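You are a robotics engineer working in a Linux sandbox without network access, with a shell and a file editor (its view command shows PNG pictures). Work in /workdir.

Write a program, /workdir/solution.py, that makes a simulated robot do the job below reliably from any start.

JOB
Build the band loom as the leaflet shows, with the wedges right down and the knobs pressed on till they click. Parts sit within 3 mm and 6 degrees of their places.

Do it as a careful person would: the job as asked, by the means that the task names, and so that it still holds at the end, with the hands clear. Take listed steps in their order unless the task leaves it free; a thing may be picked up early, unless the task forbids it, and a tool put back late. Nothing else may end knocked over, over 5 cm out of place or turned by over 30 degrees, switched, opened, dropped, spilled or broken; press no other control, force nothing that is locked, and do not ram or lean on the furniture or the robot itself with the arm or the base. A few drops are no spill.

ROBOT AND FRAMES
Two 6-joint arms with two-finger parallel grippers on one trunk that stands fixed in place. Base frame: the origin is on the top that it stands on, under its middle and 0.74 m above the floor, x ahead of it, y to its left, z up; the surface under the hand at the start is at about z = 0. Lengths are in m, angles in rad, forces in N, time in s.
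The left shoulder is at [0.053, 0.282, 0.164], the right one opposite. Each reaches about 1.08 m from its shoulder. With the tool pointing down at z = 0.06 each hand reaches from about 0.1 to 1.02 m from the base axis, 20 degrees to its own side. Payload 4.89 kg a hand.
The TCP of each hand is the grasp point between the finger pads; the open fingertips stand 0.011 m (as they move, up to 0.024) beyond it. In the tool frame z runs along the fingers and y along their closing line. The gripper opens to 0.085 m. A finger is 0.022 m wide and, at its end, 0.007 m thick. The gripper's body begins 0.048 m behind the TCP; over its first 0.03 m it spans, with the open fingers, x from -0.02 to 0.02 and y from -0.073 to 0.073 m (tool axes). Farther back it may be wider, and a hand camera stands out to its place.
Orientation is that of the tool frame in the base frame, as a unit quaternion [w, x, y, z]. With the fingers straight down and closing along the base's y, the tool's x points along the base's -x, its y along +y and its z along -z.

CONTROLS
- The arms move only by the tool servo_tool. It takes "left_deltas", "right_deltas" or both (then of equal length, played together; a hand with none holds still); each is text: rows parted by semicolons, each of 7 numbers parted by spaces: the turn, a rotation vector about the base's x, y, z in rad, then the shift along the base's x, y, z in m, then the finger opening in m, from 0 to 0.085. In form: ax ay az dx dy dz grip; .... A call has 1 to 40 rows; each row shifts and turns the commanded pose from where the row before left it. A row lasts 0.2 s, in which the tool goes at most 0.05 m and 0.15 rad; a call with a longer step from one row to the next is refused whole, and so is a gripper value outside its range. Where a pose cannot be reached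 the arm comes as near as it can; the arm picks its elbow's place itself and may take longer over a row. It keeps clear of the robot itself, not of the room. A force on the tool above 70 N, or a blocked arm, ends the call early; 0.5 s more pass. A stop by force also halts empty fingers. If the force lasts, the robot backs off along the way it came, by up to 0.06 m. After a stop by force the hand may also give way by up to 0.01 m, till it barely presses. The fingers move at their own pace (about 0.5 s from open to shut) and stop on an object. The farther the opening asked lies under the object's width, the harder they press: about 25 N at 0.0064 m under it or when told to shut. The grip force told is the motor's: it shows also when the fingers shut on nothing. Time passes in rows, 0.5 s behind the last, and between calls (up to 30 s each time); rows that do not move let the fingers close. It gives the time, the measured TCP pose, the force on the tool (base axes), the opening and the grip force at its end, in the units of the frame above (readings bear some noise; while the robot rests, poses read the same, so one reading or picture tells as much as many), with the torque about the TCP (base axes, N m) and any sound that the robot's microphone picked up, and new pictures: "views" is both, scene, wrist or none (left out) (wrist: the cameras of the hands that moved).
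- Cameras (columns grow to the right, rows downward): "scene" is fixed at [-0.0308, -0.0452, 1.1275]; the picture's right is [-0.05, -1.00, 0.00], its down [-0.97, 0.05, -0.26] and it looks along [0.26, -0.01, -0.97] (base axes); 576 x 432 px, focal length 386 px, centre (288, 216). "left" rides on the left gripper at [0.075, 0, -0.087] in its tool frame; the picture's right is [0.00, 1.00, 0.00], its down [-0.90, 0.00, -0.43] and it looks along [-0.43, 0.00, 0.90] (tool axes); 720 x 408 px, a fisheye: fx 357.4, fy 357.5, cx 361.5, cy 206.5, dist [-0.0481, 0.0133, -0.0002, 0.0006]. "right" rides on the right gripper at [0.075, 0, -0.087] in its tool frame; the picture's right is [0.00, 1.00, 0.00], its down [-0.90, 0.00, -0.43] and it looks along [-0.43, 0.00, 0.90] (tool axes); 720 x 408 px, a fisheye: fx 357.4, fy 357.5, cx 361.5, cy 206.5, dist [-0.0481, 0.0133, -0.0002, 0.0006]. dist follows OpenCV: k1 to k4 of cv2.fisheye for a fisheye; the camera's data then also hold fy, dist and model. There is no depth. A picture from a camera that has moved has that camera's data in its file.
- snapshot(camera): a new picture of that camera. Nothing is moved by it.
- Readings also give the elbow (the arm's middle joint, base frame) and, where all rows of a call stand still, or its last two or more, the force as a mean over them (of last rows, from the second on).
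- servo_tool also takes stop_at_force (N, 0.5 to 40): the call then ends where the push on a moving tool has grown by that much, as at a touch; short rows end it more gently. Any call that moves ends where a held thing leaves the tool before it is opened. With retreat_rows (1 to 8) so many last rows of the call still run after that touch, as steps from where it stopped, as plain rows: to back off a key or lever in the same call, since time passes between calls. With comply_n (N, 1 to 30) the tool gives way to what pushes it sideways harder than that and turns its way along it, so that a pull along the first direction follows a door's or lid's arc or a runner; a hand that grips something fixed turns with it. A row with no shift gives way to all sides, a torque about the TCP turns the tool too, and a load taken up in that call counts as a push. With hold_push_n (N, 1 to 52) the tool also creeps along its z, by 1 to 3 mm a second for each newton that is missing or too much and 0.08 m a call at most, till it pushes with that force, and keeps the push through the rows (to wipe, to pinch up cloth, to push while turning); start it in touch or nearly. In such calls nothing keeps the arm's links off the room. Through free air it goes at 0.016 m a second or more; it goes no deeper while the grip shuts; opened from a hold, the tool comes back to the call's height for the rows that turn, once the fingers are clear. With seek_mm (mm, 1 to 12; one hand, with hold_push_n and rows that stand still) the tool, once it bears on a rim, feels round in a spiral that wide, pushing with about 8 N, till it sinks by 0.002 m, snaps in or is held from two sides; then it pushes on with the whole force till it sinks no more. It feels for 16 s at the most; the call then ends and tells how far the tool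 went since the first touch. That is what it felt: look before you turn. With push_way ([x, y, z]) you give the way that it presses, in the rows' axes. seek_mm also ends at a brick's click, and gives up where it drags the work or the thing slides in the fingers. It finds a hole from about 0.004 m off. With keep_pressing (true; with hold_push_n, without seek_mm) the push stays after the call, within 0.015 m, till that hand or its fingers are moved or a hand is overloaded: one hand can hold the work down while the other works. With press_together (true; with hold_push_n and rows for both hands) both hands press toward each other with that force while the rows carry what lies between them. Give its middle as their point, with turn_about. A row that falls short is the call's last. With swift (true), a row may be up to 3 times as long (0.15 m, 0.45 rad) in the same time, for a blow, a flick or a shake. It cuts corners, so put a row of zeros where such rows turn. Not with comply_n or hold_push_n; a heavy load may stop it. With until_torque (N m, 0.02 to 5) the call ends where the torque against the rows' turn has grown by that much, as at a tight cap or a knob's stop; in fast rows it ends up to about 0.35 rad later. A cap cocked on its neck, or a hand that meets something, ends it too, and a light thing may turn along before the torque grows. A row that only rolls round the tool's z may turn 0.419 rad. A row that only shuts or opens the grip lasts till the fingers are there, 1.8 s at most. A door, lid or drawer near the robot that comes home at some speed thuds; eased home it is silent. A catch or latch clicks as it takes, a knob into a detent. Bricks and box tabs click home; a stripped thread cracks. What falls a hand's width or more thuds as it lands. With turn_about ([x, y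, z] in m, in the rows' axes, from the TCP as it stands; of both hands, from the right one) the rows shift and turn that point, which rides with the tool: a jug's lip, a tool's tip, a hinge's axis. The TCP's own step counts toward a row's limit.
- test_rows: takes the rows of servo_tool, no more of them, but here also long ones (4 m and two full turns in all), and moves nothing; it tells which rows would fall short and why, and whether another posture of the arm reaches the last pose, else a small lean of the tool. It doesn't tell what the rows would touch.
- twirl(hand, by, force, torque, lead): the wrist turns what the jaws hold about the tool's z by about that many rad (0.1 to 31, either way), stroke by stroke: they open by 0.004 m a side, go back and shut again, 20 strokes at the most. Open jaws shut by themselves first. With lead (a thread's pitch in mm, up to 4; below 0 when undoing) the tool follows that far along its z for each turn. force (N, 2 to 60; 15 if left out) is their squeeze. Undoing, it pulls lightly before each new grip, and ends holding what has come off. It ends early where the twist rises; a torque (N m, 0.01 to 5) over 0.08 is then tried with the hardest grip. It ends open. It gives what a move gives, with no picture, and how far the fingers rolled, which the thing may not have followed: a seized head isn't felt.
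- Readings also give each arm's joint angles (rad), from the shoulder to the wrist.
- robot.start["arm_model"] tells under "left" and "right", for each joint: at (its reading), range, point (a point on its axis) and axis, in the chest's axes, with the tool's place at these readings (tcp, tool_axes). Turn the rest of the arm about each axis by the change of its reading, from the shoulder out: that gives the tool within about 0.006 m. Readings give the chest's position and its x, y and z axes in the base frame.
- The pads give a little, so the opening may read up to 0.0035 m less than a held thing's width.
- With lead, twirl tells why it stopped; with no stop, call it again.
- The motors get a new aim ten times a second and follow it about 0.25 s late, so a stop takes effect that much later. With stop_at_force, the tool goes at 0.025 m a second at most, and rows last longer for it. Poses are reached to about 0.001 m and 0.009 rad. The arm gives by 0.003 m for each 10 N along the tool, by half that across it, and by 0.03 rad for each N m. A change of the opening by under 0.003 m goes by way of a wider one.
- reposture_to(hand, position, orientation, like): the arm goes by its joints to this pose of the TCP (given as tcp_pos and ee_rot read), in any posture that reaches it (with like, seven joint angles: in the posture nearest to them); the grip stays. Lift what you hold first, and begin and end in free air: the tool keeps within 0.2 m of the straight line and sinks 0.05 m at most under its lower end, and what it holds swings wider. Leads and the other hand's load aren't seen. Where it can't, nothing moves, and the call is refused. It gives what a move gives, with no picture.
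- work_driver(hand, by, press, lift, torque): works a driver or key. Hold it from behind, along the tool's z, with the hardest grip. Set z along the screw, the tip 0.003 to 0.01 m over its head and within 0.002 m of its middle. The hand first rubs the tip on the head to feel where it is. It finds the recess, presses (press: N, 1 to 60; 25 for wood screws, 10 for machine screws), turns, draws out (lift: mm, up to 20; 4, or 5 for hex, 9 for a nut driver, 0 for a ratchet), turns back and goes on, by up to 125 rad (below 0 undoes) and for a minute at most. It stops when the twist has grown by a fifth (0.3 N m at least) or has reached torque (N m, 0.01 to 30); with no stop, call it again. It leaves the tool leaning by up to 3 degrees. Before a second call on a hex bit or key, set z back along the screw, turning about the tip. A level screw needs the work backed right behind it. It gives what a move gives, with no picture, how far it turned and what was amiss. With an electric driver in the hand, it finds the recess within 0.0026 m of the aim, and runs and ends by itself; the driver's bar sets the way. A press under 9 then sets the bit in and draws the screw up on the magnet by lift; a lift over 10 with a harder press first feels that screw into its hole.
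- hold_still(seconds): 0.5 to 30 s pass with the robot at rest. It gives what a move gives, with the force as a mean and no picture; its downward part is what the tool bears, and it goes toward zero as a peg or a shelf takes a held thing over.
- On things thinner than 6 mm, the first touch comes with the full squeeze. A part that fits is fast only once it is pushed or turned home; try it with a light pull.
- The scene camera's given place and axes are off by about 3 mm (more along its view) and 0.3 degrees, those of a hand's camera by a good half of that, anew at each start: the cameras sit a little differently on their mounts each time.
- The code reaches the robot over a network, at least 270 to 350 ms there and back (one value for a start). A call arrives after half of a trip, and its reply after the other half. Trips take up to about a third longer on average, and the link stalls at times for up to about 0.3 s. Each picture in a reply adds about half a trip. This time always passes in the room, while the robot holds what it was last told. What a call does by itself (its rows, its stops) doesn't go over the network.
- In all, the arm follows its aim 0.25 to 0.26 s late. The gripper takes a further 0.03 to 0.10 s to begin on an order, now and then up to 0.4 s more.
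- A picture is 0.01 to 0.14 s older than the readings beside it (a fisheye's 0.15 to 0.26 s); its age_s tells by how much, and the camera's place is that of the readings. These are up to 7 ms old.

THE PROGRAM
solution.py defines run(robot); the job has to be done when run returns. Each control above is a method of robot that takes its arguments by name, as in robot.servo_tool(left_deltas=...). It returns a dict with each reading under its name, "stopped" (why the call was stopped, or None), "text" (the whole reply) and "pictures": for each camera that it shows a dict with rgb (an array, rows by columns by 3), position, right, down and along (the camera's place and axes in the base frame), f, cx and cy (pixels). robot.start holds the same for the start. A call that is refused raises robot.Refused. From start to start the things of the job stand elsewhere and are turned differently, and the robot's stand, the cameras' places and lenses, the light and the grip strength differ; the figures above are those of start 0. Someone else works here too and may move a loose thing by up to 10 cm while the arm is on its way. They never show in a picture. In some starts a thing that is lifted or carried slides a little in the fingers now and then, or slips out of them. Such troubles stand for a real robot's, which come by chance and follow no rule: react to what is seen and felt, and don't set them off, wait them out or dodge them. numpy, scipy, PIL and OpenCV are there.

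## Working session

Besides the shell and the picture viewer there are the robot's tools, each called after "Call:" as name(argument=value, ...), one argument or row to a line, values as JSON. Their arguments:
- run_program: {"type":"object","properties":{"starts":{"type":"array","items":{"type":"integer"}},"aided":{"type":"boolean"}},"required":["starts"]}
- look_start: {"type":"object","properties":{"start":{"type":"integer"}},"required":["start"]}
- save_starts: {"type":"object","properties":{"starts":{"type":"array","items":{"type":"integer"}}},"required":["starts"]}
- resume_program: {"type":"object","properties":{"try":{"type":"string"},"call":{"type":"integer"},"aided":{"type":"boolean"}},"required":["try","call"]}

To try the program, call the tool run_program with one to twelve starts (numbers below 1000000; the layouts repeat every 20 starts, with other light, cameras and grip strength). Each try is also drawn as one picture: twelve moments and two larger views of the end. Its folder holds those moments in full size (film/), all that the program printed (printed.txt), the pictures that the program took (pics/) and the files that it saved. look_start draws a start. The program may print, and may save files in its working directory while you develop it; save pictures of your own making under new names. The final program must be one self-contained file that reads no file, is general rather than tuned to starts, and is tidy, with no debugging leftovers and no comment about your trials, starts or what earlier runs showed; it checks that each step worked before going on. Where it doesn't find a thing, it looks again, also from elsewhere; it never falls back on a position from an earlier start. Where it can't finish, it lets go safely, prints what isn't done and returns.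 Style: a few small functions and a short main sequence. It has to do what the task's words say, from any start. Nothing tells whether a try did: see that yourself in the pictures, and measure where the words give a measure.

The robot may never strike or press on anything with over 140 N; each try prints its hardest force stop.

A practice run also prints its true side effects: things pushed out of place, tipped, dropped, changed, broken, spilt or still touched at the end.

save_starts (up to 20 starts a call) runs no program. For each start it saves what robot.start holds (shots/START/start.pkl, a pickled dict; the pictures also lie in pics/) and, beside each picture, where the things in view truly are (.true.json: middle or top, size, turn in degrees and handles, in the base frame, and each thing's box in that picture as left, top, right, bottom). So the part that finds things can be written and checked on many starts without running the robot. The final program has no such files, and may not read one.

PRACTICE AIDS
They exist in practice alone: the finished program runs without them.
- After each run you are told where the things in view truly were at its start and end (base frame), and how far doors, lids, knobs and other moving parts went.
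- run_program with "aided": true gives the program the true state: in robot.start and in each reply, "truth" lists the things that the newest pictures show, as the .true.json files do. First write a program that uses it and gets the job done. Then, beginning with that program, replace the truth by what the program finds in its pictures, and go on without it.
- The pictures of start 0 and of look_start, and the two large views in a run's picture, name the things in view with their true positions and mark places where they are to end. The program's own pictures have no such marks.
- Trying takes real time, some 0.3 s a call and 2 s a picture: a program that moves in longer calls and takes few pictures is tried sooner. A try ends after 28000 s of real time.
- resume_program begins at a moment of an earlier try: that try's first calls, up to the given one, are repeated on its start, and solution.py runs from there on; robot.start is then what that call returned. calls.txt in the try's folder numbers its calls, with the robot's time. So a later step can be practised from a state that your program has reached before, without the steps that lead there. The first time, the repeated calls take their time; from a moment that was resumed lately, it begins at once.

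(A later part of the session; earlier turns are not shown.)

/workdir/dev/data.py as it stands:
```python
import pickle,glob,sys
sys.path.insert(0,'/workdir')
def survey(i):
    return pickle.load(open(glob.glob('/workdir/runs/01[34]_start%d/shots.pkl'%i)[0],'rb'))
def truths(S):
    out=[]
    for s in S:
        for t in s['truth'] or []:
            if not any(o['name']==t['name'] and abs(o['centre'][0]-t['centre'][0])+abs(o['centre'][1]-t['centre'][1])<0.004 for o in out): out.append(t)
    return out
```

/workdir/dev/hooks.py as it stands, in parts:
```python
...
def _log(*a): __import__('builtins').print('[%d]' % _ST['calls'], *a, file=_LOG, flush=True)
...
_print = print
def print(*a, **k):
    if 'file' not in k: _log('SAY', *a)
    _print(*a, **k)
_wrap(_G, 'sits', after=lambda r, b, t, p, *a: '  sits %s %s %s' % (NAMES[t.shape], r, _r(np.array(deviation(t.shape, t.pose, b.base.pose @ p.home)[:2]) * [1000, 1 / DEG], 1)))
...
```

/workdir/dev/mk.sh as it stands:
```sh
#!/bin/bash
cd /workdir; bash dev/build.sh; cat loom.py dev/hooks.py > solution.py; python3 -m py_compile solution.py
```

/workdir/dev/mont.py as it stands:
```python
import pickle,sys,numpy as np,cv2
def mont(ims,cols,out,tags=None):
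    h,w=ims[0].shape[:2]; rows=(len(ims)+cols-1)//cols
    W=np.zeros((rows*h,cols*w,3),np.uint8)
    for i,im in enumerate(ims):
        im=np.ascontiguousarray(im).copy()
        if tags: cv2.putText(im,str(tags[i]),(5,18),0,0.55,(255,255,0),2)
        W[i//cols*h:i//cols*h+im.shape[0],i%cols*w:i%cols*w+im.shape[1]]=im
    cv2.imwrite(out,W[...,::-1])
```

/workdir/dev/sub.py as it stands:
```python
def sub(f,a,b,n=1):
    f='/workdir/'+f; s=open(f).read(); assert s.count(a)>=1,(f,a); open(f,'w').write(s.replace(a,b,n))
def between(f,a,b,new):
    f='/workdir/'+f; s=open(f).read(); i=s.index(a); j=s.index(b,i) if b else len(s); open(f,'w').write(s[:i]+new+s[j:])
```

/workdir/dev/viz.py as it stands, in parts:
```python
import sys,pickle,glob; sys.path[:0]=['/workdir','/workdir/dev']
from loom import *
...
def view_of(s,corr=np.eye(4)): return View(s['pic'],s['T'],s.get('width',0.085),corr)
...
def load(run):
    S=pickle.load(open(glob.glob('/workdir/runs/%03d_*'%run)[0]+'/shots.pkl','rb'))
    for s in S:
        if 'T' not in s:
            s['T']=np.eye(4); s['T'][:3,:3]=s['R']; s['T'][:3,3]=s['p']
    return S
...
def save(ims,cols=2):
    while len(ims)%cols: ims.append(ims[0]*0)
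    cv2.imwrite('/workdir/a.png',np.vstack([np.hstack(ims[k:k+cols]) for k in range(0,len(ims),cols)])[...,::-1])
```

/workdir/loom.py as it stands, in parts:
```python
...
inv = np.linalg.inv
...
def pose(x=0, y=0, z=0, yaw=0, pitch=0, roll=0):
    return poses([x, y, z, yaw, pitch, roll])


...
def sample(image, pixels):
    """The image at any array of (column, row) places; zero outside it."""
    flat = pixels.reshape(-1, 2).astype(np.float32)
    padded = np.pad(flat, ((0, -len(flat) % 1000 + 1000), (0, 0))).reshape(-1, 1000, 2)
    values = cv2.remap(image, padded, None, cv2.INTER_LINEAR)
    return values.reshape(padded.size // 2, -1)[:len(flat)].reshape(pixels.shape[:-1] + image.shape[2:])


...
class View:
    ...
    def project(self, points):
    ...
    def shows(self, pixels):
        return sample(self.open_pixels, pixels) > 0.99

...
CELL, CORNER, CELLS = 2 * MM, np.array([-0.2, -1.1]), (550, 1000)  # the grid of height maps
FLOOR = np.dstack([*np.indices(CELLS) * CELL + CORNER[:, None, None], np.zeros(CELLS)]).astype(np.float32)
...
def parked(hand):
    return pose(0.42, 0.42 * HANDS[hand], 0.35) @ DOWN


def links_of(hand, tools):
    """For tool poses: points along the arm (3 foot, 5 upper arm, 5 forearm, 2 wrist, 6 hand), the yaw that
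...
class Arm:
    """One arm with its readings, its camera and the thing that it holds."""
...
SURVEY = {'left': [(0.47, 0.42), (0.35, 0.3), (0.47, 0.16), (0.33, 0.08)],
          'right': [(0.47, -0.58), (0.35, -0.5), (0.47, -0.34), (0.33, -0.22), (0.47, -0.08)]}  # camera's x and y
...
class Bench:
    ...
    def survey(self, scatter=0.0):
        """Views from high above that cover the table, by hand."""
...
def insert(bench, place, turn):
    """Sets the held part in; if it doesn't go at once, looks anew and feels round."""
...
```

Call:
run_program(
  starts=[40,41,42,43,44,45,46,47,48,54],
  aided=true,
)

```text
start 40: the program ran to its end; ended at 1599 s after 723 calls; force stops 0; side effects: none; picture: runs/021_start40/film.png
truly, at the start (base frame, m): loom base middle [0.29, -0.06, 0.016], turned -102.0 degrees; loom side middle [0.296, 0.104, 0.033], turned -99.0 degrees; loom side middle [0.335, -0.229, 0.033], turned -88.0 degrees; loom wedge middle [0.159, 0.182, 0.045], turned -83.0 degrees; loom wedge middle [0.208, 0.188, 0.045], turned -83.0 degrees; loom wedge middle [0.258, 0.194, 0.045], turned -83.0 degrees; loom wedge middle [0.308, 0.2, 0.045], turned -83.0 degrees; heddle middle [0.225, 0.26, 0.05], turned 7.0 degrees; loom beam middle [0.318, -0.287, 0.02], turned -89.0 degrees; loom beam middle [0.319, -0.342, 0.02], turned -89.0 degrees; stick shuttle middle [0.269, -0.504, 0.014], turned 4.0 degrees; beam knob middle [0.441, 0.007, 0.008], turned -9.0 degrees; beam knob middle [0.463, -0.137, 0.008], turned -81.0 degrees; loom leaflet middle [0.599, -0.07, 0.133], turned -90.0 degrees; yarn peg middle [0.43, 0.38, 0.058], turned -90.0 degrees; beam holder middle [0.327, -0.339, 0.013], turned -89.0 degrees
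truly, at the end (base frame, m): loom base middle [0.244, -0.007, 0.016], turned -104.0 degrees; loom side middle [0.262, 0.064, 0.033], turned -105.0 degrees; loom side middle [0.226, -0.077, 0.033], turned -105.0 degrees; loom wedge middle [0.257, -0.096, 0.049], turned -105.0 degrees; loom wedge middle [0.191, -0.079, 0.049], turned -104.0 degrees; loom wedge middle [0.232, 0.083, 0.049], turned -105.0 degrees; loom wedge middle [0.298, 0.067, 0.049], turned -104.0 degrees; heddle middle [0.212, 0.3, 0.022], turned 4.0 degrees; loom beam middle [0.331, -0.038, 0.052], turned -15.0 degrees; loom beam middle [0.154, 0.01, 0.052], turned -15.0 degrees; stick shuttle middle [0.269, -0.504, 0.014], turned 4.0 degrees; beam knob middle [0.309, -0.12, 0.052], turned -14.0 degrees; beam knob middle [0.133, -0.072, 0.052], turned 165.0 degrees; yarn peg middle [0.43, 0.38, 0.058], turned -90.0 degrees; yarn peg middle [0.37, 0.38, 0.058], turned -90.0 degrees; yarn peg middle [0.31, 0.38, 0.058], turned -90.0 degrees
Trouble: the grip missed the base.
Trouble: the side does not sit in its place.
Trouble: the beam does not sit in its place.
Trouble: the beam does not sit in its place.
Trouble: the knob does not sit in its place.
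Trouble: the heddle does not go in.
Trouble: the heddle does not go in.
Trouble: there is no way to move the heddle.
Trouble: there is no way to move the heddle.
Trouble: there is no way to move the heddle.
Trouble: there is no way to move the heddle.
Trouble: there is no way to move the heddle.
Not done: heddle not in place, shuttle not in place.

start 41: the program ran to its end; ended at 99 s after 34 calls; force stops 0; side effects: none; picture: runs/021_start41/film.png
truly, at the start (base frame, m): loom base middle [0.301, 0.046, 0.016], turned -95.0 degrees; loom side middle [0.283, 0.209, 0.033], turned -82.0 degrees; loom side middle [0.338, -0.13, 0.033], turned -90.0 degrees; loom wedge middle [0.283, 0.289, 0.045], turned -72.0 degrees; loom wedge middle [0.331, 0.305, 0.045], turned -72.0 degrees; loom wedge middle [0.378, 0.32, 0.045], turned -72.0 degrees; loom wedge middle [0.426, 0.336, 0.045], turned -72.0 degrees; heddle middle [0.333, 0.379, 0.05], turned 18.0 degrees; loom beam middle [0.378, -0.217, 0.02], turned -109.0 degrees; loom beam middle [0.359, -0.269, 0.02], turned -109.0 degrees; stick shuttle middle [0.35, -0.322, 0.023], turned -19.0 degrees; beam knob middle [0.427, 0.048, 0.008], turned 115.0 degrees; beam knob middle [0.45, -0.024, 0.008], turned -94.0 degrees; yarn peg middle [0.43, 0.48, 0.058], turned -90.0 degrees; loom leaflet middle [0.605, 0.065, 0.133], turned -89.0 degrees; yarn peg middle [0.37, 0.48, 0.058], turned -90.0 degrees
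truly, at the end (base frame, m): loom base middle [0.301, 0.046, 0.016], turned -95.0 degrees; loom side middle [0.283, 0.209, 0.033], turned -82.0 degrees; loom side middle [0.338, -0.13, 0.033], turned -90.0 degrees; loom wedge middle [0.283, 0.289, 0.045], turned -72.0 degrees; loom wedge middle [0.331, 0.305, 0.045], turned -72.0 degrees; loom wedge middle [0.378, 0.32, 0.045], turned -72.0 degrees; loom wedge middle [0.426, 0.336, 0.045], turned -72.0 degrees; heddle middle [0.333, 0.379, 0.05], turned 18.0 degrees; loom beam middle [0.378, -0.217, 0.02], turned -109.0 degrees; loom beam middle [0.359, -0.269, 0.02], turned -109.0 degrees; stick shuttle middle [0.35, -0.322, 0.023], turned -19.0 degrees; beam knob middle [0.427, 0.048, 0.008], turned 115.0 degrees; beam knob middle [0.45, -0.024, 0.008], turned -94.0 degrees; yarn peg middle [0.43, 0.48, 0.058], turned -90.0 degrees; yarn peg middle [0.37, 0.48, 0.058], turned -90.0 degrees; yarn peg middle [0.31, 0.48, 0.058], turned -90.0 degrees
Trouble: the right arm was stopped: stopped in row 11 (right hand): the arm was blocked (forearm on something outside); the commanded pose is now the measured one.
Trouble: the right arm was stopped: stopped in row 2 (right hand): the arm was blocked (forearm on something outside); the commanded pose is now the measured one.
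Trouble: the right arm was stopped: stopped in row 10 (right hand): the arm was blocked (forearm on something outside); the commanded pose is now the measured one.
Trouble: the right arm was stopped: stopped in row 11 (right hand): the arm was blocked (forearm on something outside); the commanded pose is now the measured one.
Trouble: the right arm was stopped: stopped in row 11 (right hand): the arm was blocked (forearm on something outside); the commanded pose is now the measured one.
Trouble: the right arm was stopped: stopped in row 11 (right hand): the arm was blocked (forearm on something outside); the commanded pose is now the measured one.
Trouble: the right arm was stopped: stopped in row 11 (right hand): the arm was blocked (forearm on something outside); the commanded pose is now the measured one.
Trouble: the right arm was stopped: stopped in row 2 (right hand): the arm was blocked; the commanded pose is now the measured one.
Trouble: the right arm was stopped: stopped in row 11 (right hand): the arm was blocked (forearm on something outside); the commanded pose is now the measured one.
Trouble: the right arm was stopped: stopped in row 10 (right hand): the arm was blocked (forearm on something outside); the commanded pose is now the measured one.
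Trouble: the right arm was stopped: stopped in row 11 (right hand): the arm was blocked (forearm on something outside); the commanded pose is now the measured one.
Trouble: the right arm was stopped: stopped in row 2 (right hand): the arm was blocked; the commanded pose is now the measured one.
Not done: side not in place, side not in place, wedge not in place, wedge not in place, wedge not in place, wedge not in place, beam not in place, beam not in place, knob not in place, knob not in place, heddle not in place, shuttle not in place.

start 42: the program ran to its end; ended at 133 s after 35 calls; force stops 0; side effects: none; picture: runs/021_start42/film.png
truly, at the start (base frame, m): loom base middle [0.241, -0.026, 0.016], turned -172.0 degrees; loom side middle [0.252, 0.135, 0.033], turned -87.0 degrees; loom side middle [0.225, -0.163, 0.033], turned -97.0 degrees; loom wedge middle [0.223, 0.242, 0.045], turned -105.0 degrees; loom wedge middle [0.271, 0.23, 0.045], turned -105.0 degrees; loom wedge middle [0.32, 0.217, 0.045], turned -105.0 degrees; loom wedge middle [0.368, 0.204, 0.045], turned -105.0 degrees; heddle middle [0.313, 0.291, 0.05], turned -15.0 degrees; loom beam middle [0.346, -0.245, 0.02], turned -90.0 degrees; loom beam middle [0.346, -0.3, 0.02], turned -90.0 degrees; stick shuttle middle [0.339, -0.45, 0.014], turned 19.0 degrees; beam knob middle [0.433, 0.076, 0.008], turned -81.0 degrees; beam knob middle [0.425, -0.127, 0.008], turned 177.0 degrees; loom leaflet middle [0.604, -0.045, 0.133], turned -86.0 degrees; beam holder middle [0.355, -0.297, 0.013], turned -90.0 degrees; yarn peg middle [0.43, 0.43, 0.058], turned -90.0 degrees
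truly, at the end (base frame, m): loom base middle [0.241, -0.026, 0.016], turned -172.0 degrees; loom side middle [0.252, 0.135, 0.033], turned -87.0 degrees; loom side middle [0.225, -0.163, 0.033], turned -97.0 degrees; loom wedge middle [0.223, 0.242, 0.045], turned -105.0 degrees; loom wedge middle [0.271, 0.23, 0.045], turned -105.0 degrees; loom wedge middle [0.32, 0.217, 0.045], turned -105.0 degrees; loom wedge middle [0.368, 0.204, 0.045], turned -105.0 degrees; heddle middle [0.313, 0.291, 0.05], turned -15.0 degrees; loom beam middle [0.346, -0.245, 0.02], turned -90.0 degrees; loom beam middle [0.346, -0.3, 0.02], turned -90.0 degrees; stick shuttle middle [0.339, -0.45, 0.014], turned 19.0 degrees; beam knob middle [0.433, 0.076, 0.008], turned -81.0 degrees; beam knob middle [0.425, -0.127, 0.008], turned 177.0 degrees; yarn peg middle [0.43, 0.43, 0.058], turned -90.0 degrees; yarn peg middle [0.37, 0.43, 0.058], turned -90.0 degrees; yarn peg middle [0.31, 0.43, 0.058], turned -90.0 degrees
Trouble: the right arm was stopped: stopped in row 20 (right hand): the arm was blocked (forearm on something outside); the commanded pose is now the measured one.
Trouble: the right arm was stopped: stopped in row 2 (right hand): the arm was blocked; the commanded pose is now the measured one.
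Trouble: the right arm was stopped: stopped in row 19 (right hand): the arm was blocked (forearm on something outside); the commanded pose is now the measured one.
Trouble: the right arm was stopped: stopped in row 19 (right hand): the arm was blocked (forearm on something outside); the commanded pose is now the measured one.
Trouble: the right arm was stopped: stopped in row 20 (right hand): the arm was blocked (forearm on something outside); the commanded pose is now the measured one.
Trouble: the right arm was stopped: stopped in row 19 (right hand): the arm was blocked; the commanded pose is now the measured one.
Trouble: the right arm was stopped: stopped in row 20 (right hand): the arm was blocked (forearm on something outside); the commanded pose is now the measured one.
Trouble: the right arm was stopped: stopped in row 19 (right hand): the arm was blocked (forearm on something outside); the commanded pose is now the measured one.
Trouble: the right arm was stopped: stopped in row 2 (right hand): the arm was blocked; the commanded pose is now the measured one.
Trouble: the right arm was stopped: stopped in row 19 (right hand): the arm was blocked (forearm on something outside); the commanded pose is now the measured one.
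Trouble: the right arm was stopped: stopped in row 19 (right hand): the arm was blocked (forearm on something outside); the commanded pose is now the measured one.
Trouble: the right arm was stopped: stopped in row 20 (right hand): the arm was blocked (forearm on something outside); the commanded pose is now the measured one.
Not done: side not in place, side not in place, wedge not in place, wedge not in place, wedge not in place, wedge not in place, beam not in place, beam not in place, knob not in place, knob not in place, heddle not in place, shuttle not in place.

start 43: the program ran to its end; ended at 86 s after 32 calls; force stops 0; side effects: none; picture: runs/021_start43/film.png
truly, at the start (base frame, m): loom base middle [0.193, 0.031, 0.016], turned 112.0 degrees; loom side middle [0.325, 0.185, 0.033], turned -90.0 degrees; loom side middle [0.315, -0.138, 0.033], turned -87.0 degrees; loom wedge middle [0.223, 0.233, 0.045], turned -90.0 degrees; loom wedge middle [0.273, 0.233, 0.045], turned -90.0 degrees; loom wedge middle [0.323, 0.233, 0.045], turned -90.0 degrees; loom wedge middle [0.373, 0.234, 0.045], turned -90.0 degrees; heddle middle [0.297, 0.303, 0.05], turned 0.0 degrees; loom beam middle [0.316, -0.223, 0.02], turned -70.0 degrees; loom beam middle [0.335, -0.275, 0.02], turned -70.0 degrees; stick shuttle middle [0.361, -0.322, 0.023], turned 20.0 degrees; beam knob middle [0.365, 0.082, 0.008], turned -108.0 degrees; beam knob middle [0.343, 0.0, 0.008], turned 99.0 degrees; loom leaflet middle [0.602, 0.064, 0.133], turned -90.0 degrees; yarn peg middle [0.43, 0.48, 0.058], turned -90.0 degrees; yarn peg middle [0.37, 0.48, 0.058], turned -90.0 degrees
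truly, at the end (base frame, m): loom base middle [0.193, 0.031, 0.016], turned 112.0 degrees; loom side middle [0.325, 0.185, 0.033], turned -90.0 degrees; loom side middle [0.315, -0.138, 0.033], turned -87.0 degrees; loom wedge middle [0.223, 0.233, 0.045], turned -90.0 degrees; loom wedge middle [0.273, 0.233, 0.045], turned -90.0 degrees; loom wedge middle [0.323, 0.233, 0.045], turned -90.0 degrees; loom wedge middle [0.373, 0.234, 0.045], turned -90.0 degrees; heddle middle [0.297, 0.303, 0.05], turned 0.0 degrees; loom beam middle [0.316, -0.223, 0.02], turned -70.0 degrees; loom beam middle [0.335, -0.275, 0.02], turned -70.0 degrees; stick shuttle middle [0.361, -0.322, 0.023], turned 20.0 degrees; beam knob middle [0.365, 0.082, 0.008], turned -108.0 degrees; beam knob middle [0.343, 0.0, 0.008], turned 99.0 degrees; yarn peg middle [0.43, 0.48, 0.058], turned -90.0 degrees; yarn peg middle [0.37, 0.48, 0.058], turned -90.0 degrees; yarn peg middle [0.31, 0.48, 0.058], turned -90.0 degrees
Trouble: the right arm was stopped: stopped in row 11 (right hand): the arm was blocked (forearm on something outside); the commanded pose is now the measured one.
Trouble: the right arm was stopped: stopped in row 11 (right hand): the arm was blocked (forearm on something outside); the commanded pose is now the measured one.
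Trouble: the right arm was stopped: stopped in row 2 (right hand): the arm was blocked; the commanded pose is now the measured one.
Trouble: the right arm was stopped: stopped in row 11 (right hand): the arm was blocked (forearm on something outside); the commanded pose is now the measured one.
Trouble: the right arm was stopped: stopped in row 4 (right hand): the arm was blocked; the commanded pose is now the measured one.
Trouble: the right arm was stopped: stopped in row 11 (right hand): the arm was blocked (forearm on something outside); the commanded pose is now the measured one.
Trouble: the right arm was stopped: stopped in row 2 (right hand): the arm was blocked; the commanded pose is now the measured one.
Trouble: the right arm was stopped: stopped in row 11 (right hand): the arm was blocked (forearm on something outside); the commanded pose is now the measured one.
Trouble: the right arm was stopped: stopped in row 2 (right hand): the arm was blocked; the commanded pose is now the measured one.
Trouble: the right arm was stopped: stopped in row 11 (right hand): the arm was blocked (forearm on something outside); the commanded pose is now the measured one.
Trouble: the right arm was stopped: stopped in row 2 (right hand): the arm was blocked; the commanded pose is now the measured one.
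Trouble: the right arm was stopped: stopped in row 11 (right hand): the arm was blocked (forearm on something outside); the commanded pose is now the measured one.
Not done: side not in place, side not in place, wedge not in place, wedge not in place, wedge not in place, wedge not in place, beam not in place, beam not in place, knob not in place, knob not in place, heddle not in place, shuttle not in place.

start 44: the program ran to its end; ended at 97 s after 34 calls; force stops 0; side effects: none; picture: runs/021_start44/film.png
truly, at the start (base frame, m): loom base middle [0.285, 0.023, 0.016], turned -79.0 degrees; loom side middle [0.3, 0.212, 0.033], turned -89.0 degrees; loom side middle [0.325, -0.125, 0.033], turned -90.0 degrees; loom wedge middle [0.177, 0.306, 0.045], turned -102.0 degrees; loom wedge middle [0.226, 0.295, 0.045], turned -102.0 degrees; loom wedge middle [0.275, 0.285, 0.045], turned -102.0 degrees; loom wedge middle [0.324, 0.274, 0.045], turned -102.0 degrees; heddle middle [0.265, 0.358, 0.05], turned -12.0 degrees; loom beam middle [0.329, -0.183, 0.02], turned -96.0 degrees; loom beam middle [0.322, -0.238, 0.02], turned -96.0 degrees; stick shuttle middle [0.227, -0.397, 0.014], turned -168.0 degrees; beam knob middle [0.417, 0.145, 0.008], turned 180.0 degrees; beam knob middle [0.419, -0.029, 0.008], turned -98.0 degrees; loom leaflet middle [0.584, 0.07, 0.133], turned -91.0 degrees; yarn peg middle [0.43, 0.48, 0.058], turned -90.0 degrees; yarn peg middle [0.37, 0.48, 0.058], turned -90.0 degrees
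truly, at the end (base frame, m): loom base middle [0.285, 0.023, 0.016], turned -79.0 degrees; loom side middle [0.3, 0.212, 0.033], turned -89.0 degrees; loom side middle [0.325, -0.125, 0.033], turned -90.0 degrees; loom wedge middle [0.226, 0.295, 0.045], turned -102.0 degrees; loom wedge middle [0.275, 0.285, 0.045], turned -102.0 degrees; loom wedge middle [0.324, 0.274, 0.045], turned -102.0 degrees; heddle middle [0.265, 0.358, 0.05], turned -12.0 degrees; loom beam middle [0.329, -0.183, 0.02], turned -96.0 degrees; loom beam middle [0.322, -0.238, 0.02], turned -96.0 degrees; stick shuttle middle [0.227, -0.397, 0.014], turned -168.0 degrees; beam knob middle [0.417, 0.145, 0.008], turned 180.0 degrees; beam knob middle [0.419, -0.029, 0.008], turned -98.0 degrees; yarn peg middle [0.43, 0.48, 0.058], turned -90.0 degrees; yarn peg middle [0.37, 0.48, 0.058], turned -90.0 degrees; yarn peg middle [0.31, 0.48, 0.058], turned -90.0 degrees; axle post middle [0.43, 0.54, 0.059], turned -90.0 degrees
Trouble: the right arm was stopped: stopped in row 11 (right hand): the arm was blocked (forearm on something outside); the commanded pose is now the measured one.
Trouble: the right arm was stopped: stopped in row 11 (right hand): the arm was blocked (forearm on something outside); the commanded pose is now the measured one.
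Trouble: the right arm was stopped: stopped in row 11 (right hand): the arm was blocked (forearm on something outside); the commanded pose is now the measured one.
Trouble: the right arm was stopped: stopped in row 10 (right hand): the arm was blocked (forearm on something outside); the commanded pose is now the measured one.
Trouble: the right arm was stopped: stopped in row 11 (right hand): the arm was blocked (forearm on something outside); the commanded pose is now the measured one.
Trouble: the right arm was stopped: stopped in row 11 (right hand): the arm was blocked (forearm on something outside); the commanded pose is now the measured one.
Trouble: the right arm was stopped: stopped in row 2 (right hand): the arm was blocked; the commanded pose is now the measured one.
Trouble: the right arm was stopped: stopped in row 11 (right hand): the arm was blocked (forearm on something outside); the commanded pose is now the measured one.
Trouble: the right arm was stopped: stopped in row 2 (right hand): the arm was blocked; the commanded pose is now the measured one.
Trouble: the right arm was stopped: stopped in row 11 (right hand): the arm was blocked (forearm on something outside); the commanded pose is now the measured one.
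Trouble: the right arm was stopped: stopped in row 11 (right hand): the arm was blocked (forearm on something outside); the commanded pose is now the measured one.
Trouble: the right arm was stopped: stopped in row 2 (right hand): the arm was blocked; the commanded pose is now the measured one.
Not done: side not in place, side not in place, wedge not in place, wedge not in place, wedge not in place, wedge not in place, beam not in place, beam not in place, knob not in place, knob not in place, heddle not in place, shuttle not in place.

start 45: the program ran to its end; ended at 136 s after 35 calls; force stops 0; side effects: none; picture: runs/021_start45/film.png
truly, at the start (base frame, m): loom base middle [0.183, -0.042, 0.016], turned 7.0 degrees; loom side middle [0.246, 0.104, 0.033], turned 89.0 degrees; loom side middle [0.394, -0.17, 0.033], turned -86.0 degrees; loom wedge middle [0.23, 0.21, 0.045], turned -68.0 degrees; loom wedge middle [0.276, 0.229, 0.045], turned -68.0 degrees; loom wedge middle [0.323, 0.247, 0.045], turned -68.0 degrees; loom wedge middle [0.369, 0.265, 0.045], turned -68.0 degrees; heddle middle [0.274, 0.303, 0.05], turned 22.0 degrees; loom beam middle [0.288, -0.246, 0.02], turned -86.0 degrees; loom beam middle [0.291, -0.301, 0.02], turned -86.0 degrees; stick shuttle middle [0.477, -0.364, 0.014], turned 29.0 degrees; beam knob middle [0.428, 0.076, 0.008], turned -74.0 degrees; beam knob middle [0.464, -0.098, 0.008], turned -106.0 degrees; loom leaflet middle [0.613, 0.096, 0.133], turned -91.0 degrees; beam holder middle [0.299, -0.297, 0.013], turned -86.0 degrees; yarn peg middle [0.43, 0.43, 0.058], turned -90.0 degrees
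truly, at the end (base frame, m): loom base middle [0.183, -0.042, 0.016], turned 7.0 degrees; loom side middle [0.246, 0.104, 0.033], turned 89.0 degrees; loom side middle [0.394, -0.17, 0.033], turned -86.0 degrees; loom wedge middle [0.23, 0.21, 0.045], turned -68.0 degrees; loom wedge middle [0.276, 0.229, 0.045], turned -68.0 degrees; loom wedge middle [0.323, 0.247, 0.045], turned -68.0 degrees; loom wedge middle [0.369, 0.265, 0.045], turned -68.0 degrees; heddle middle [0.274, 0.303, 0.05], turned 22.0 degrees; loom beam middle [0.288, -0.246, 0.02], turned -86.0 degrees; loom beam middle [0.291, -0.301, 0.02], turned -86.0 degrees; stick shuttle middle [0.477, -0.364, 0.014], turned 29.0 degrees; beam knob middle [0.428, 0.076, 0.008], turned -74.0 degrees; beam knob middle [0.464, -0.098, 0.008], turned -106.0 degrees; yarn peg middle [0.43, 0.43, 0.058], turned -90.0 degrees; yarn peg middle [0.37, 0.43, 0.058], turned -90.0 degrees; yarn peg middle [0.31, 0.43, 0.058], turned -90.0 degrees
Trouble: the right arm was stopped: stopped in row 19 (right hand): the arm was blocked (forearm on something outside); the commanded pose is now the measured one.
Trouble: the right arm was stopped: stopped in row 19 (right hand): the arm was blocked (forearm on something outside); the commanded pose is now the measured one.
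Trouble: the right arm was stopped: stopped in row 19 (right hand): the arm was blocked (forearm on something outside); the commanded pose is now the measured one.
Trouble: the right arm was stopped: stopped in row 19 (right hand): the arm was blocked (forearm on something outside); the commanded pose is now the measured one.
Trouble: the right arm was stopped: stopped in row 2 (right hand): the arm was blocked (forearm on something outside); the commanded pose is now the measured one.
Trouble: the right arm was stopped: stopped in row 20 (right hand): the arm was blocked (forearm on something outside); the commanded pose is now the measured one.
Trouble: the right arm was stopped: stopped in row 19 (right hand): the arm was blocked (forearm on something outside); the commanded pose is now the measured one.
Trouble: the right arm was stopped: stopped in row 19 (right hand): the arm was blocked (forearm on something outside); the commanded pose is now the measured one.
Trouble: the right arm was stopped: stopped in row 19 (right hand): the arm was blocked (forearm on something outside); the commanded pose is now the measured one.
Trouble: the right arm was stopped: stopped in row 2 (right hand): the arm was blocked; the commanded pose is now the measured one.
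Trouble: the right arm was stopped: stopped in row 19 (right hand): the arm was blocked (forearm on something outside); the commanded pose is now the measured one.
Trouble: the right arm was stopped: stopped in row 19 (right hand): the arm was blocked (forearm on something outside); the commanded pose is now the measured one.
Not done: side not in place, side not in place, wedge not in place, wedge not in place, wedge not in place, wedge not in place, beam not in place, beam not in place, knob not in place, knob not in place, heddle not in place, shuttle not in place.

start 46: the program ran to its end; ended at 1524 s after 535 calls; force stops 0; side effects: none; picture: runs/021_start46/film.png
truly, at the start (base frame, m): loom base middle [0.303, -0.051, 0.016], turned -105.0 degrees; loom side middle [0.161, -0.054, 0.033], turned -9.0 degrees; loom side middle [0.321, -0.227, 0.033], turned -92.0 degrees; loom wedge middle [0.14, 0.206, 0.045], turned -110.0 degrees; loom wedge middle [0.187, 0.189, 0.045], turned -110.0 degrees; loom wedge middle [0.234, 0.172, 0.045], turned -110.0 degrees; loom wedge middle [0.281, 0.156, 0.045], turned -110.0 degrees; heddle middle [0.234, 0.247, 0.05], turned -20.0 degrees; loom beam middle [0.334, -0.29, 0.02], turned -91.0 degrees; loom beam middle [0.333, -0.345, 0.02], turned -91.0 degrees; stick shuttle middle [0.471, -0.453, 0.014], turned -2.0 degrees; beam knob middle [0.442, -0.088, 0.008], turned 158.0 degrees; beam knob middle [0.452, -0.155, 0.008], turned 19.0 degrees; loom leaflet middle [0.599, -0.07, 0.133], turned -90.0 degrees; yarn peg middle [0.43, 0.38, 0.058], turned -90.0 degrees; yarn peg middle [0.37, 0.38, 0.058], turned -90.0 degrees
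truly, at the end (base frame, m): loom base middle [0.484, -0.08, 0.016], turned -89.0 degrees; loom side middle [0.483, -0.007, 0.033], turned -90.0 degrees; loom side middle [0.245, -0.071, 0.033], turned -90.0 degrees; loom wedge middle [0.52, -0.162, 0.049], turned -90.0 degrees; loom wedge middle [0.452, -0.164, 0.049], turned -90.0 degrees; loom wedge middle [0.516, 0.005, 0.049], turned -89.0 degrees; loom wedge middle [0.448, 0.004, 0.049], turned -90.0 degrees; heddle middle [0.234, 0.247, 0.05], turned -20.0 degrees; loom beam middle [0.385, -0.097, 0.029], turned -6.0 degrees; loom beam middle [0.4, -0.088, 0.049], turned 169.0 degrees; stick shuttle middle [0.471, -0.453, 0.014], turned -2.0 degrees; beam knob middle [0.355, 0.206, 0.02], turned -70.0 degrees; beam knob middle [0.41, -0.182, 0.008], turned 19.0 degrees; yarn peg middle [0.43, 0.38, 0.058], turned -90.0 degrees; yarn peg middle [0.37, 0.38, 0.058], turned -90.0 degrees; yarn peg middle [0.31, 0.38, 0.058], turned -90.0 degrees
Trouble: the right arm fell short.
Trouble: the right arm fell short.
Trouble: the loom is not where it was.
Trouble: the side does not sit in its place.
Trouble: the knob met something on its way down.
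Trouble: the side does not sit in its place.
Trouble: the side does not sit in its place.
Trouble: the beam does not sit in its place.
Trouble: the beam does not sit in its place.
Trouble: the beam does not sit in its place.
Trouble: the beam does not sit in its place.
Trouble: the beam does not sit in its place.
Not done: beam not in place, beam not in place, knob not in place, knob not in place, heddle not in place, shuttle not in place.

start 47: the program ran to its end; ended at 98 s after 34 calls; force stops 0; side effects: none; picture: runs/021_start47/film.png
truly, at the start (base frame, m): loom base middle [0.306, 0.079, 0.016], turned -95.0 degrees; loom side middle [0.152, 0.271, 0.033], turned 173.0 degrees; loom side middle [0.195, -0.097, 0.033], turned -107.0 degrees; loom wedge middle [0.291, 0.258, 0.045], turned -81.0 degrees; loom wedge middle [0.341, 0.266, 0.045], turned -81.0 degrees; loom wedge middle [0.39, 0.274, 0.045], turned -81.0 degrees; loom wedge middle [0.439, 0.282, 0.045], turned -81.0 degrees; heddle middle [0.354, 0.339, 0.05], turned 9.0 degrees; loom beam middle [0.26, -0.193, 0.02], turned -99.0 degrees; loom beam middle [0.251, -0.248, 0.02], turned -99.0 degrees; stick shuttle middle [0.205, -0.373, 0.014], turned -14.0 degrees; beam knob middle [0.432, 0.12, 0.008], turned 24.0 degrees; beam knob middle [0.394, -0.069, 0.008], turned 73.0 degrees; loom leaflet middle [0.578, 0.043, 0.133], turned -91.0 degrees; yarn peg middle [0.43, 0.48, 0.058], turned -90.0 degrees; wedge holder middle [0.36, 0.307, 0.014], turned -81.0 degrees
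truly, at the end (base frame, m): loom base middle [0.306, 0.079, 0.016], turned -95.0 degrees; loom side middle [0.152, 0.271, 0.033], turned 173.0 degrees; loom side middle [0.195, -0.097, 0.033], turned -107.0 degrees; loom wedge middle [0.291, 0.258, 0.045], turned -81.0 degrees; loom wedge middle [0.341, 0.266, 0.045], turned -81.0 degrees; loom wedge middle [0.39, 0.274, 0.045], turned -81.0 degrees; loom wedge middle [0.439, 0.282, 0.045], turned -81.0 degrees; heddle middle [0.354, 0.339, 0.05], turned 9.0 degrees; loom beam middle [0.26, -0.193, 0.02], turned -99.0 degrees; loom beam middle [0.251, -0.248, 0.02], turned -99.0 degrees; stick shuttle middle [0.205, -0.373, 0.014], turned -14.0 degrees; beam knob middle [0.432, 0.12, 0.008], turned 24.0 degrees; beam knob middle [0.394, -0.069, 0.008], turned 73.0 degrees; yarn peg middle [0.43, 0.48, 0.058], turned -90.0 degrees; yarn peg middle [0.37, 0.48, 0.058], turned -90.0 degrees; yarn peg middle [0.31, 0.48, 0.058], turned -90.0 degrees
Trouble: the right arm was stopped: stopped in row 11 (right hand): the arm was blocked (forearm on something outside); the commanded pose is now the measured one.
Trouble: the right arm was stopped: stopped in row 11 (right hand): the arm was blocked (forearm on something outside); the commanded pose is now the measured one.
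Trouble: the right arm was stopped: stopped in row 2 (right hand): the arm was blocked; the commanded pose is now the measured one.
Trouble: the right arm was stopped: stopped in row 11 (right hand): the arm was blocked (forearm on something outside); the commanded pose is now the measured one.
Trouble: the right arm was stopped: stopped in row 11 (right hand): the arm was blocked (forearm on something outside); the commanded pose is now the measured one.
Trouble: the right arm was stopped: stopped in row 2 (right hand): the arm was blocked (forearm on something outside); the commanded pose is now the measured one.
Trouble: the right arm was stopped: stopped in row 10 (right hand): the arm was blocked (forearm on something outside); the commanded pose is now the measured one.
Trouble: the right arm was stopped: stopped in row 2 (right hand): the arm was blocked; the commanded pose is now the measured one.
Trouble: the right arm was stopped: stopped in row 11 (right hand): the arm was blocked (forearm on something outside); the commanded pose is now the measured one.
Trouble: the right arm was stopped: stopped in row 11 (right hand): the arm was blocked (forearm on something outside); the commanded pose is now the measured one.
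Trouble: the right arm was stopped: stopped in row 11 (right hand): the arm was blocked (forearm on something outside); the commanded pose is now the measured one.
Trouble: the right arm was stopped: stopped in row 11 (right hand): the arm was blocked (forearm on something outside); the commanded pose is now the measured one.
Not done: side not in place, side not in place, wedge not in place, wedge not in place, wedge not in place, wedge not in place, beam not in place, beam not in place, knob not in place, knob not in place, heddle not in place, shuttle not in place.

start 48: the program ran to its end; ended at 716 s after 191 calls; force stops 0; side effects: none; picture: runs/021_start48/film.png
truly, at the start (base frame, m): loom base middle [0.295, -0.258, 0.016], turned -89.0 degrees; loom side middle [0.12, -0.23, 0.033], turned 37.0 degrees; loom side middle [0.294, -0.418, 0.033], turned 94.0 degrees; loom wedge middle [0.234, -0.01, 0.045], turned -87.0 degrees; loom wedge middle [0.284, -0.007, 0.045], turned -87.0 degrees; loom wedge middle [0.334, -0.004, 0.045], turned -87.0 degrees; loom wedge middle [0.383, -0.001, 0.045], turned -87.0 degrees; heddle middle [0.305, 0.064, 0.05], turned 3.0 degrees; loom beam middle [0.309, -0.48, 0.02], turned -94.0 degrees; loom beam middle [0.305, -0.535, 0.02], turned -94.0 degrees; stick shuttle middle [0.454, -0.661, 0.014], turned 173.0 degrees; beam knob middle [0.436, -0.134, 0.008], turned -168.0 degrees; beam knob middle [0.421, -0.248, 0.008], turned -70.0 degrees; wedge holder middle [0.306, 0.032, 0.014], turned -87.0 degrees; beam holder middle [0.314, -0.533, 0.013], turned -94.0 degrees; yarn peg middle [0.37, 0.18, 0.058], turned -90.0 degrees
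truly, at the end (base frame, m): loom base middle [0.402, -0.168, 0.016], turned 1.0 degrees; loom side middle [0.12, -0.23, 0.033], turned 37.0 degrees; loom side middle [0.33, -0.169, 0.033], turned -179.0 degrees; loom wedge middle [0.234, -0.01, 0.045], turned -87.0 degrees; loom wedge middle [0.284, -0.007, 0.045], turned -87.0 degrees; loom wedge middle [0.334, -0.004, 0.045], turned -87.0 degrees; loom wedge middle [0.383, -0.001, 0.045], turned -87.0 degrees; heddle middle [0.305, 0.064, 0.05], turned 3.0 degrees; loom beam middle [0.309, -0.48, 0.02], turned -94.0 degrees; loom beam middle [0.305, -0.535, 0.02], turned -94.0 degrees; stick shuttle middle [0.454, -0.661, 0.014], turned 173.0 degrees; beam knob middle [0.458, 0.029, 0.02], turned -23.0 degrees; beam knob middle [0.485, -0.549, 0.02], turned -24.0 degrees; swift leaflet middle [0.609, 0.5, 0.133], turned -90.0 degrees; axle post middle [0.43, 0.24, 0.059], turned -90.0 degrees; cross foot middle [0.34, 0.325, 0.012], turned 0.0 degrees
Trouble: the side does not sit in its place.
Trouble: the side does not sit in its place.
Trouble: there is no way to move the side.
Trouble: there is no way to move the side.
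Trouble: there is no way to move the side.
Trouble: there is no way to move the side.
Trouble: there is no way to move the side.
Trouble: no good spot was found for the side.
Trouble: no good spot was found for the side.
Trouble: no good spot was found for the side.
Trouble: no good spot was found for the side.
Trouble: no good spot was found for the side.
Not done: side not in place, wedge not in place, wedge not in place, wedge not in place, wedge not in place, beam not in place, beam not in place, knob not in place, knob not in place, heddle not in place, shuttle not in place.

start 54: the program ran to its end; ended at 1687 s after 500 calls; force stops 0; side effects: none; picture: runs/021_start54/film.png
truly, at the start (base frame, m): loom base middle [0.27, -0.357, 0.016], turned -166.0 degrees; loom side middle [0.27, -0.201, 0.033], turned -96.0 degrees; loom side middle [0.419, -0.584, 0.033], turned 8.0 degrees; loom wedge middle [0.152, -0.117, 0.045], turned -88.0 degrees; loom wedge middle [0.201, -0.115, 0.045], turned -88.0 degrees; loom wedge middle [0.251, -0.113, 0.045], turned -88.0 degrees; loom wedge middle [0.301, -0.112, 0.045], turned -88.0 degrees; heddle middle [0.224, -0.045, 0.05], turned 2.0 degrees; loom beam middle [0.206, -0.58, 0.02], turned -87.0 degrees; loom beam middle [0.21, -0.635, 0.02], turned -87.0 degrees; stick shuttle middle [0.259, -0.786, 0.014], turned 26.0 degrees; beam knob middle [0.43, -0.336, 0.008], turned -72.0 degrees; beam knob middle [0.444, -0.411, 0.008], turned 50.0 degrees; yarn peg middle [0.37, 0.08, 0.058], turned -90.0 degrees; yarn peg middle [0.43, 0.08, 0.058], turned -90.0 degrees; yarn peg middle [0.31, 0.08, 0.058], turned -90.0 degrees
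truly, at the end (base frame, m): loom base middle [0.361, -0.364, 0.016], turned 88.0 degrees; loom side middle [0.363, -0.291, 0.033], turned -92.0 degrees; loom side middle [0.358, -0.437, 0.033], turned 89.0 degrees; loom wedge middle [0.33, -0.279, 0.049], turned -92.0 degrees; loom wedge middle [0.392, -0.449, 0.049], turned -91.0 degrees; loom wedge middle [0.398, -0.281, 0.049], turned -92.0 degrees; loom wedge middle [0.324, -0.448, 0.049], turned -91.0 degrees; heddle middle [0.224, -0.044, 0.05], turned 2.0 degrees; loom beam middle [0.269, -0.356, 0.052], turned 178.0 degrees; loom beam middle [0.453, -0.357, 0.052], turned 178.0 degrees; stick shuttle middle [0.259, -0.786, 0.014], turned 26.0 degrees; beam knob middle [0.455, -0.272, 0.052], turned 178.0 degrees; beam knob middle [0.271, -0.271, 0.052], turned -2.0 degrees; loom leaflet middle [0.6, -0.395, 0.133], turned -91.0 degrees; swift leaflet middle [0.609, 0.4, 0.133], turned -90.0 degrees; studded swift foot middle [0.32, 0.4, 0.017], turned -45.0 degrees
Trouble: the wedge does not sit in its place.
Trouble: there is no way to move the wedge.
Trouble: there is no way to move the heddle.
Trouble: there is no way to move the heddle.
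Trouble: there is no way to move the heddle.
Trouble: there is no way to move the heddle.
Trouble: there is no way to move the heddle.
Trouble: no good spot was found for the heddle.
Trouble: no good spot was found for the heddle.
Trouble: no good spot was found for the heddle.
Trouble: no good spot was found for the heddle.
Trouble: no good spot was found for the heddle.
Not done: heddle not in place, shuttle not in place.
```

```bash
cd /workdir && python3 - <<'E'
import sys; sys.path.insert(0,'/workdir/dev')
from sub import *
sub('dev/hooks.py',"""    if 'file' not in k: _log('SAY', *a)
    _print(*a, **k)""","""    _log('SAY', *a)
    if not str(a[0]).startswith('Trouble'): _print(str(a[0])[:60])""")
E
cat > dev/t_wall.py <<'E'
import sys; sys.path.insert(0,'dev')
from viz import *
ims=[]
for i in range(20):
    S=survey(i); V=[view_of(s) for s in S if s['hand']=='right']; tr=truths(S)
    tot=np.zeros(CELLS); cnt=np.zeros(CELLS)
    for v in V:
        px=v.project(FLOOR); sh=v.shows(px); l=sample(v.image[...,1].copy(),px)
        both=sh[:,4:]&sh[:,:-4]
        tot[:,2:-2]+=np.clip(l[:,4:]-l[:,:-4],-.15,.15)*both; cnt[:,2:-2]+=both
    m=tot/np.maximum(cnt,1); prof=m[150:420,:330].mean(0); k=np.argmax(prof); k2=np.argmin(prof)
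    print(i,'peg',[t['centre'][1] for t in tr if t['name']=='yarn peg'][:1],'max %.3f %.3f min %.3f %.3f'%(k*CELL+CORNER[1],prof[k],k2*CELL+CORNER[1],prof[k2]),'minthing %.2f'%min(t['centre'][1] for t in tr))
    ims.append(np.dstack([np.clip(128+m*800,0,255).astype(np.uint8)[100:450,:400][::-1,::-1]]*3)[::1,::1])
save([cv2.resize(i,None,fx=.75,fy=.75,interpolation=cv2.INTER_AREA) for i in ims],5)
E
rm -f a.png; OMP_NUM_THREADS=1 python3 dev/t_wall.py
```

```text
0 peg [0.38] max -0.664 0.042 min -0.682 -0.130 minthing -0.50
1 peg [0.48] max -0.568 0.024 min -0.586 -0.132 minthing -0.32
2 peg [0.43] max -0.614 0.044 min -0.632 -0.118 minthing -0.45
3 peg [0.48] max -0.570 0.022 min -0.588 -0.129 minthing -0.32
4 peg [0.48] max -0.578 0.025 min -0.594 -0.131 minthing -0.40
5 peg [0.43] max -0.612 0.038 min -0.632 -0.121 minthing -0.36
6 peg [0.38] max -0.666 0.045 min -0.684 -0.131 minthing -0.45
7 peg [0.48] max -0.560 0.022 min -0.582 -0.120 minthing -0.37
8 peg [0.18] max -0.866 0.037 min -0.882 -0.134 minthing -0.66
9 peg [0.38] max -0.668 0.039 min -0.686 -0.133 minthing -0.47
10 peg [0.48] max -0.564 0.025 min -0.588 -0.127 minthing -0.38
11 peg [0.43] max -0.614 0.036 min -0.634 -0.117 minthing -0.37
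12 peg [0.48] max -0.564 0.023 min -0.582 -0.119 minthing -0.36
13 peg [0.38] max -0.666 0.039 min -0.684 -0.121 minthing -0.49
14 peg [0.08] max -0.960 0.037 min -0.978 -0.129 minthing -0.79
15 peg [0.48] max -0.564 0.024 min -0.582 -0.131 minthing -0.39
16 peg [0.43] max -0.612 0.038 min -0.630 -0.117 minthing -0.38
17 peg [0.53] max -0.518 0.039 min -0.542 -0.134 minthing -0.38
18 peg [0.53] max -0.512 0.037 min -0.538 -0.127 minthing -0.35
19 peg [0.38] max -0.660 0.045 min -0.678 -0.125 minthing -0.49
```

View /workdir/a.png

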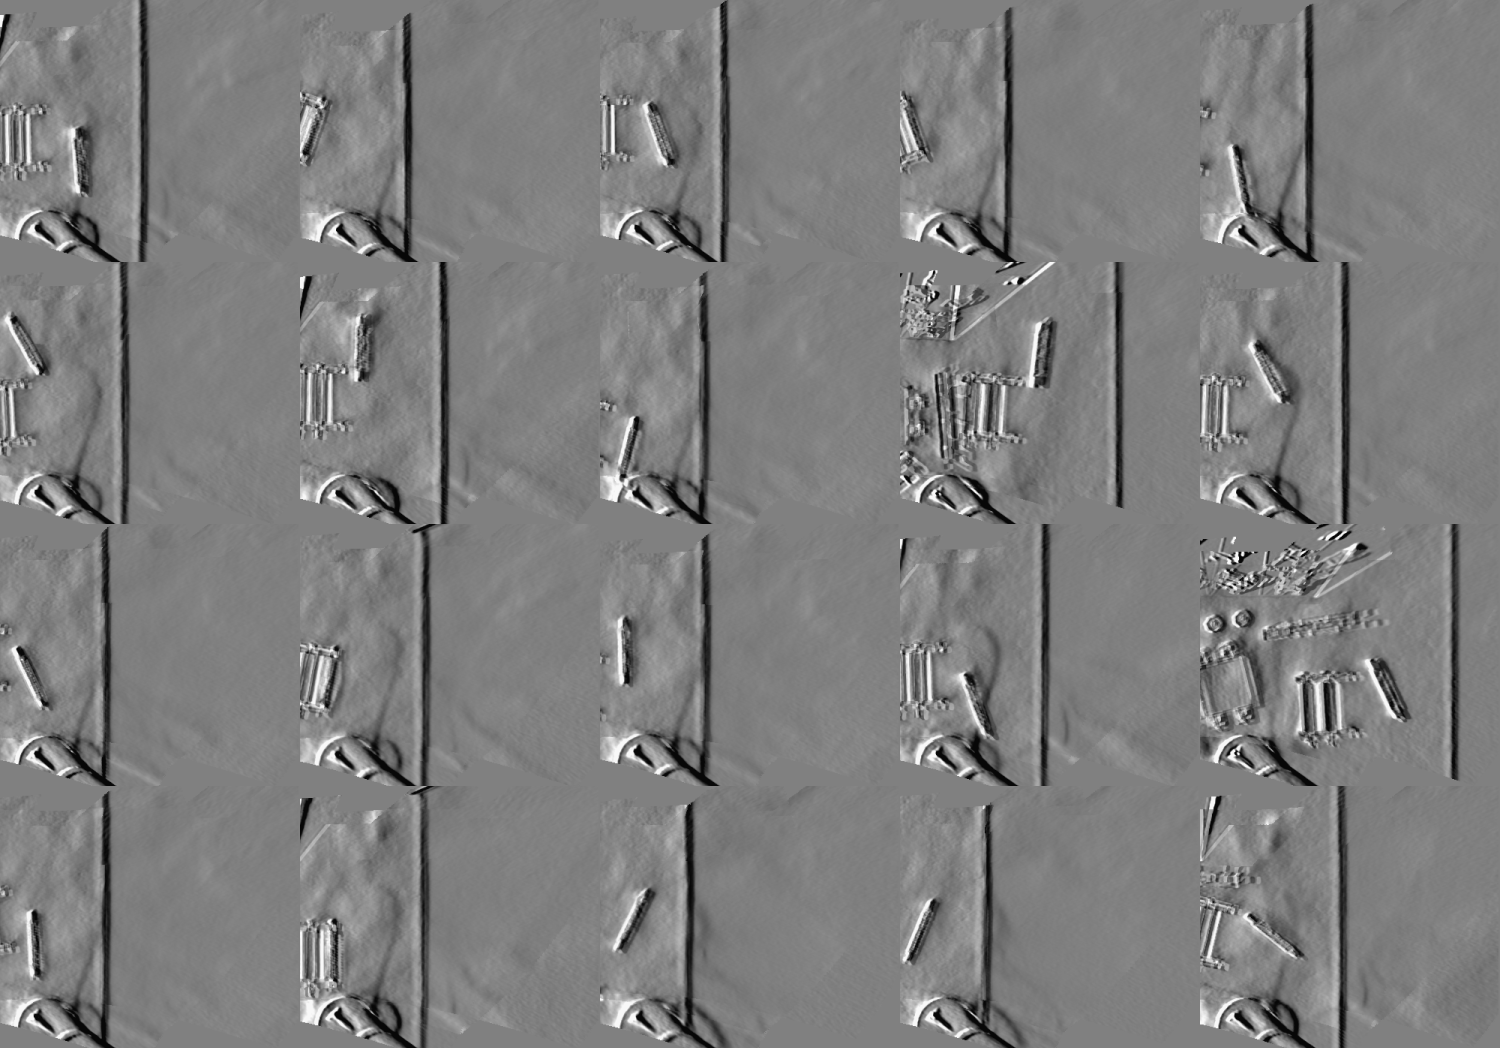

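```bash
cd /workdir && head -c 900 runs/021_start41/calls.txt; echo; python3 - <<'E'
from loom import *
import pickle,sys
sys.path.insert(0,'dev')
from data import *
for i in (17,18):
    for s in survey(i):
        if s['hand']=='right': print(i,np.round(s['T'][:3,3],2),np.round(links_of('right',s['T'][None])[0][0,:,1].min(),3))
st=pickle.load(open('shots/1/start.pkl','rb'))
class R: start=st
a=Arm(R,'right')
for x,y in SURVEY['right']:
    T=pose(x,y,0.49,-np.pi/2,0,np.pi)@inv(a.mount); print(x,y,np.round(T[:3,3],2),np.round(links_of('right',T[None])[0][0,:,1].min(),3))
print(links_of('right',parked('right')[None])[0][0,:,1].min())
for i in range(20):
    st=pickle.load(open('shots/%d/start.pkl'%i,'rb')); print(i,st['right_tcp_pos'],st['left_tcp_pos'],end=' | ')
E
grep -n "!" runs/021_start41/log.txt | head -5
```

```text
1 2.8 s servo_tool
2 6.3 s servo_tool
3 9.4 s servo_tool
4 11.9 s servo_tool
5 13.2 s servo_tool
6 15.7 s servo_tool
7 19.0 s servo_tool
8 22.0 s servo_tool
9 24.5 s servo_tool
10 27.9 s servo_tool
11 31.8 s servo_tool
12 34.5 s servo_tool
13 37.9 s servo_tool
14 41.8 s servo_tool
15 44.2 s servo_tool
16 47.6 s servo_tool
17 51.4 s servo_tool
18 54.0 s servo_tool
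19 57.3 s servo_tool
20 60.4 s servo_tool
21 62.9 s servo_tool
22 64.1 s servo_tool
23 66.6 s servo_tool
24 69.9 s servo_tool
25 73.8 s servo_tool
26 76.4 s servo_tool
27 79.7 s servo_tool
28 82.7 s servo_tool
29 85.2 s servo_tool
30 88.4 s servo_tool
31 91.5 s servo_tool
32 94.1 s servo_tool
33 95.2 s servo_tool
34 98.3 s servo_tool

17 [ 0.43 -0.37  0.38] -0.489
17 [ 0.31 -0.2   0.38] -0.466
17 [ 0.45 -0.    0.38] -0.42
18 [ 0.43 -0.38  0.38] -0.488
18 [ 0.31 -0.2   0.38] -0.464
18 [0.45 0.   0.38] -0.42
0.47 -0.58 [ 0.44 -0.58  0.38] -0.62
0.35 -0.5 [ 0.32 -0.5   0.38] -0.54
0.47 -0.34 [ 0.44 -0.34  0.38] -0.453
0.33 -0.22 [ 0.3  -0.22  0.38] -0.523
0.47 -0.08 [ 0.44 -0.08  0.38] -0.456
-0.5071490255963577
0 [0.4909, -0.2712, 0.2987] [0.6526, 0.2556, 0.3038] | 1 [0.612, -0.1535, 0.2831] [0.5112, 0.3138, 0.2628] | 2 [0.5628, -0.3074, 0.2861] [0.5308, 0.1822, 0.3217] | 3 [0.5526, -0.0958, 0.3092] [0.5011, 0.2525, 0.3323] | 4 [0.5507, -0.1061, 0.289] [0.6299, 0.483, 0.2567] | 5 [0.5537, -0.2369, 0.3025] [0.5896, 0.2724, 0.2633] | 6 [0.6784, -0.4158, 0.2826] [0.6186, 0.1776, 0.2985] | 7 [0.549, -0.1154, 0.3056] [0.6355, 0.3877, 0.3064] | 8 [0.39, -0.4666, 0.3163] [0.3868, -0.034, 0.3339] | 9 [0.6239, -0.3345, 0.3105] [0.55, 0.111, 0.3227] | 10 [0.5493, -0.1134, 0.348] [0.5017, 0.3264, 0.3377] | 11 [0.6092, -0.3061, 0.3277] [0.5733, 0.3102, 0.3251] | 12 [0.5463, -0.1274, 0.2803] [0.6529, 0.3189, 0.2869] | 13 [0.4898, -0.2735, 0.3361] [0.5491, 0.1152, 0.3504] | 14 [0.313, -0.7856, 0.2791] [0.3886, -0.003, 0.3502] | 15 [0.5506, -0.1082, 0.3108] [0.6643, 0.3241, 0.2847] | 16 [0.537, -0.1628, 0.3261] [0.5662, 0.1811, 0.3407] | 17 [0.5572, -0.0665, 0.2546] [0.5295, 0.518, 0.324] | 18 [0.3869, 0.0368, 0.3253] [0.4893, 0.5707, 0.2682] | 19 [0.5959, -0.3602, 0.3286] [0.5313, 0.1809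, 0.2694] | 1:[3]       ! stopped in row 11 (right hand): the arm was blocked (forearm []
3:[5]       ! stopped in row 2 (right hand): the arm was blocked (forearm  []
5:[8]       ! stopped in row 10 (right hand): the arm was blocked (forearm []
7:[11]       ! stopped in row 11 (right hand): the arm was blocked (forearm []
9:[14]       ! stopped in row 11 (right hand): the arm was blocked (forearm []
```

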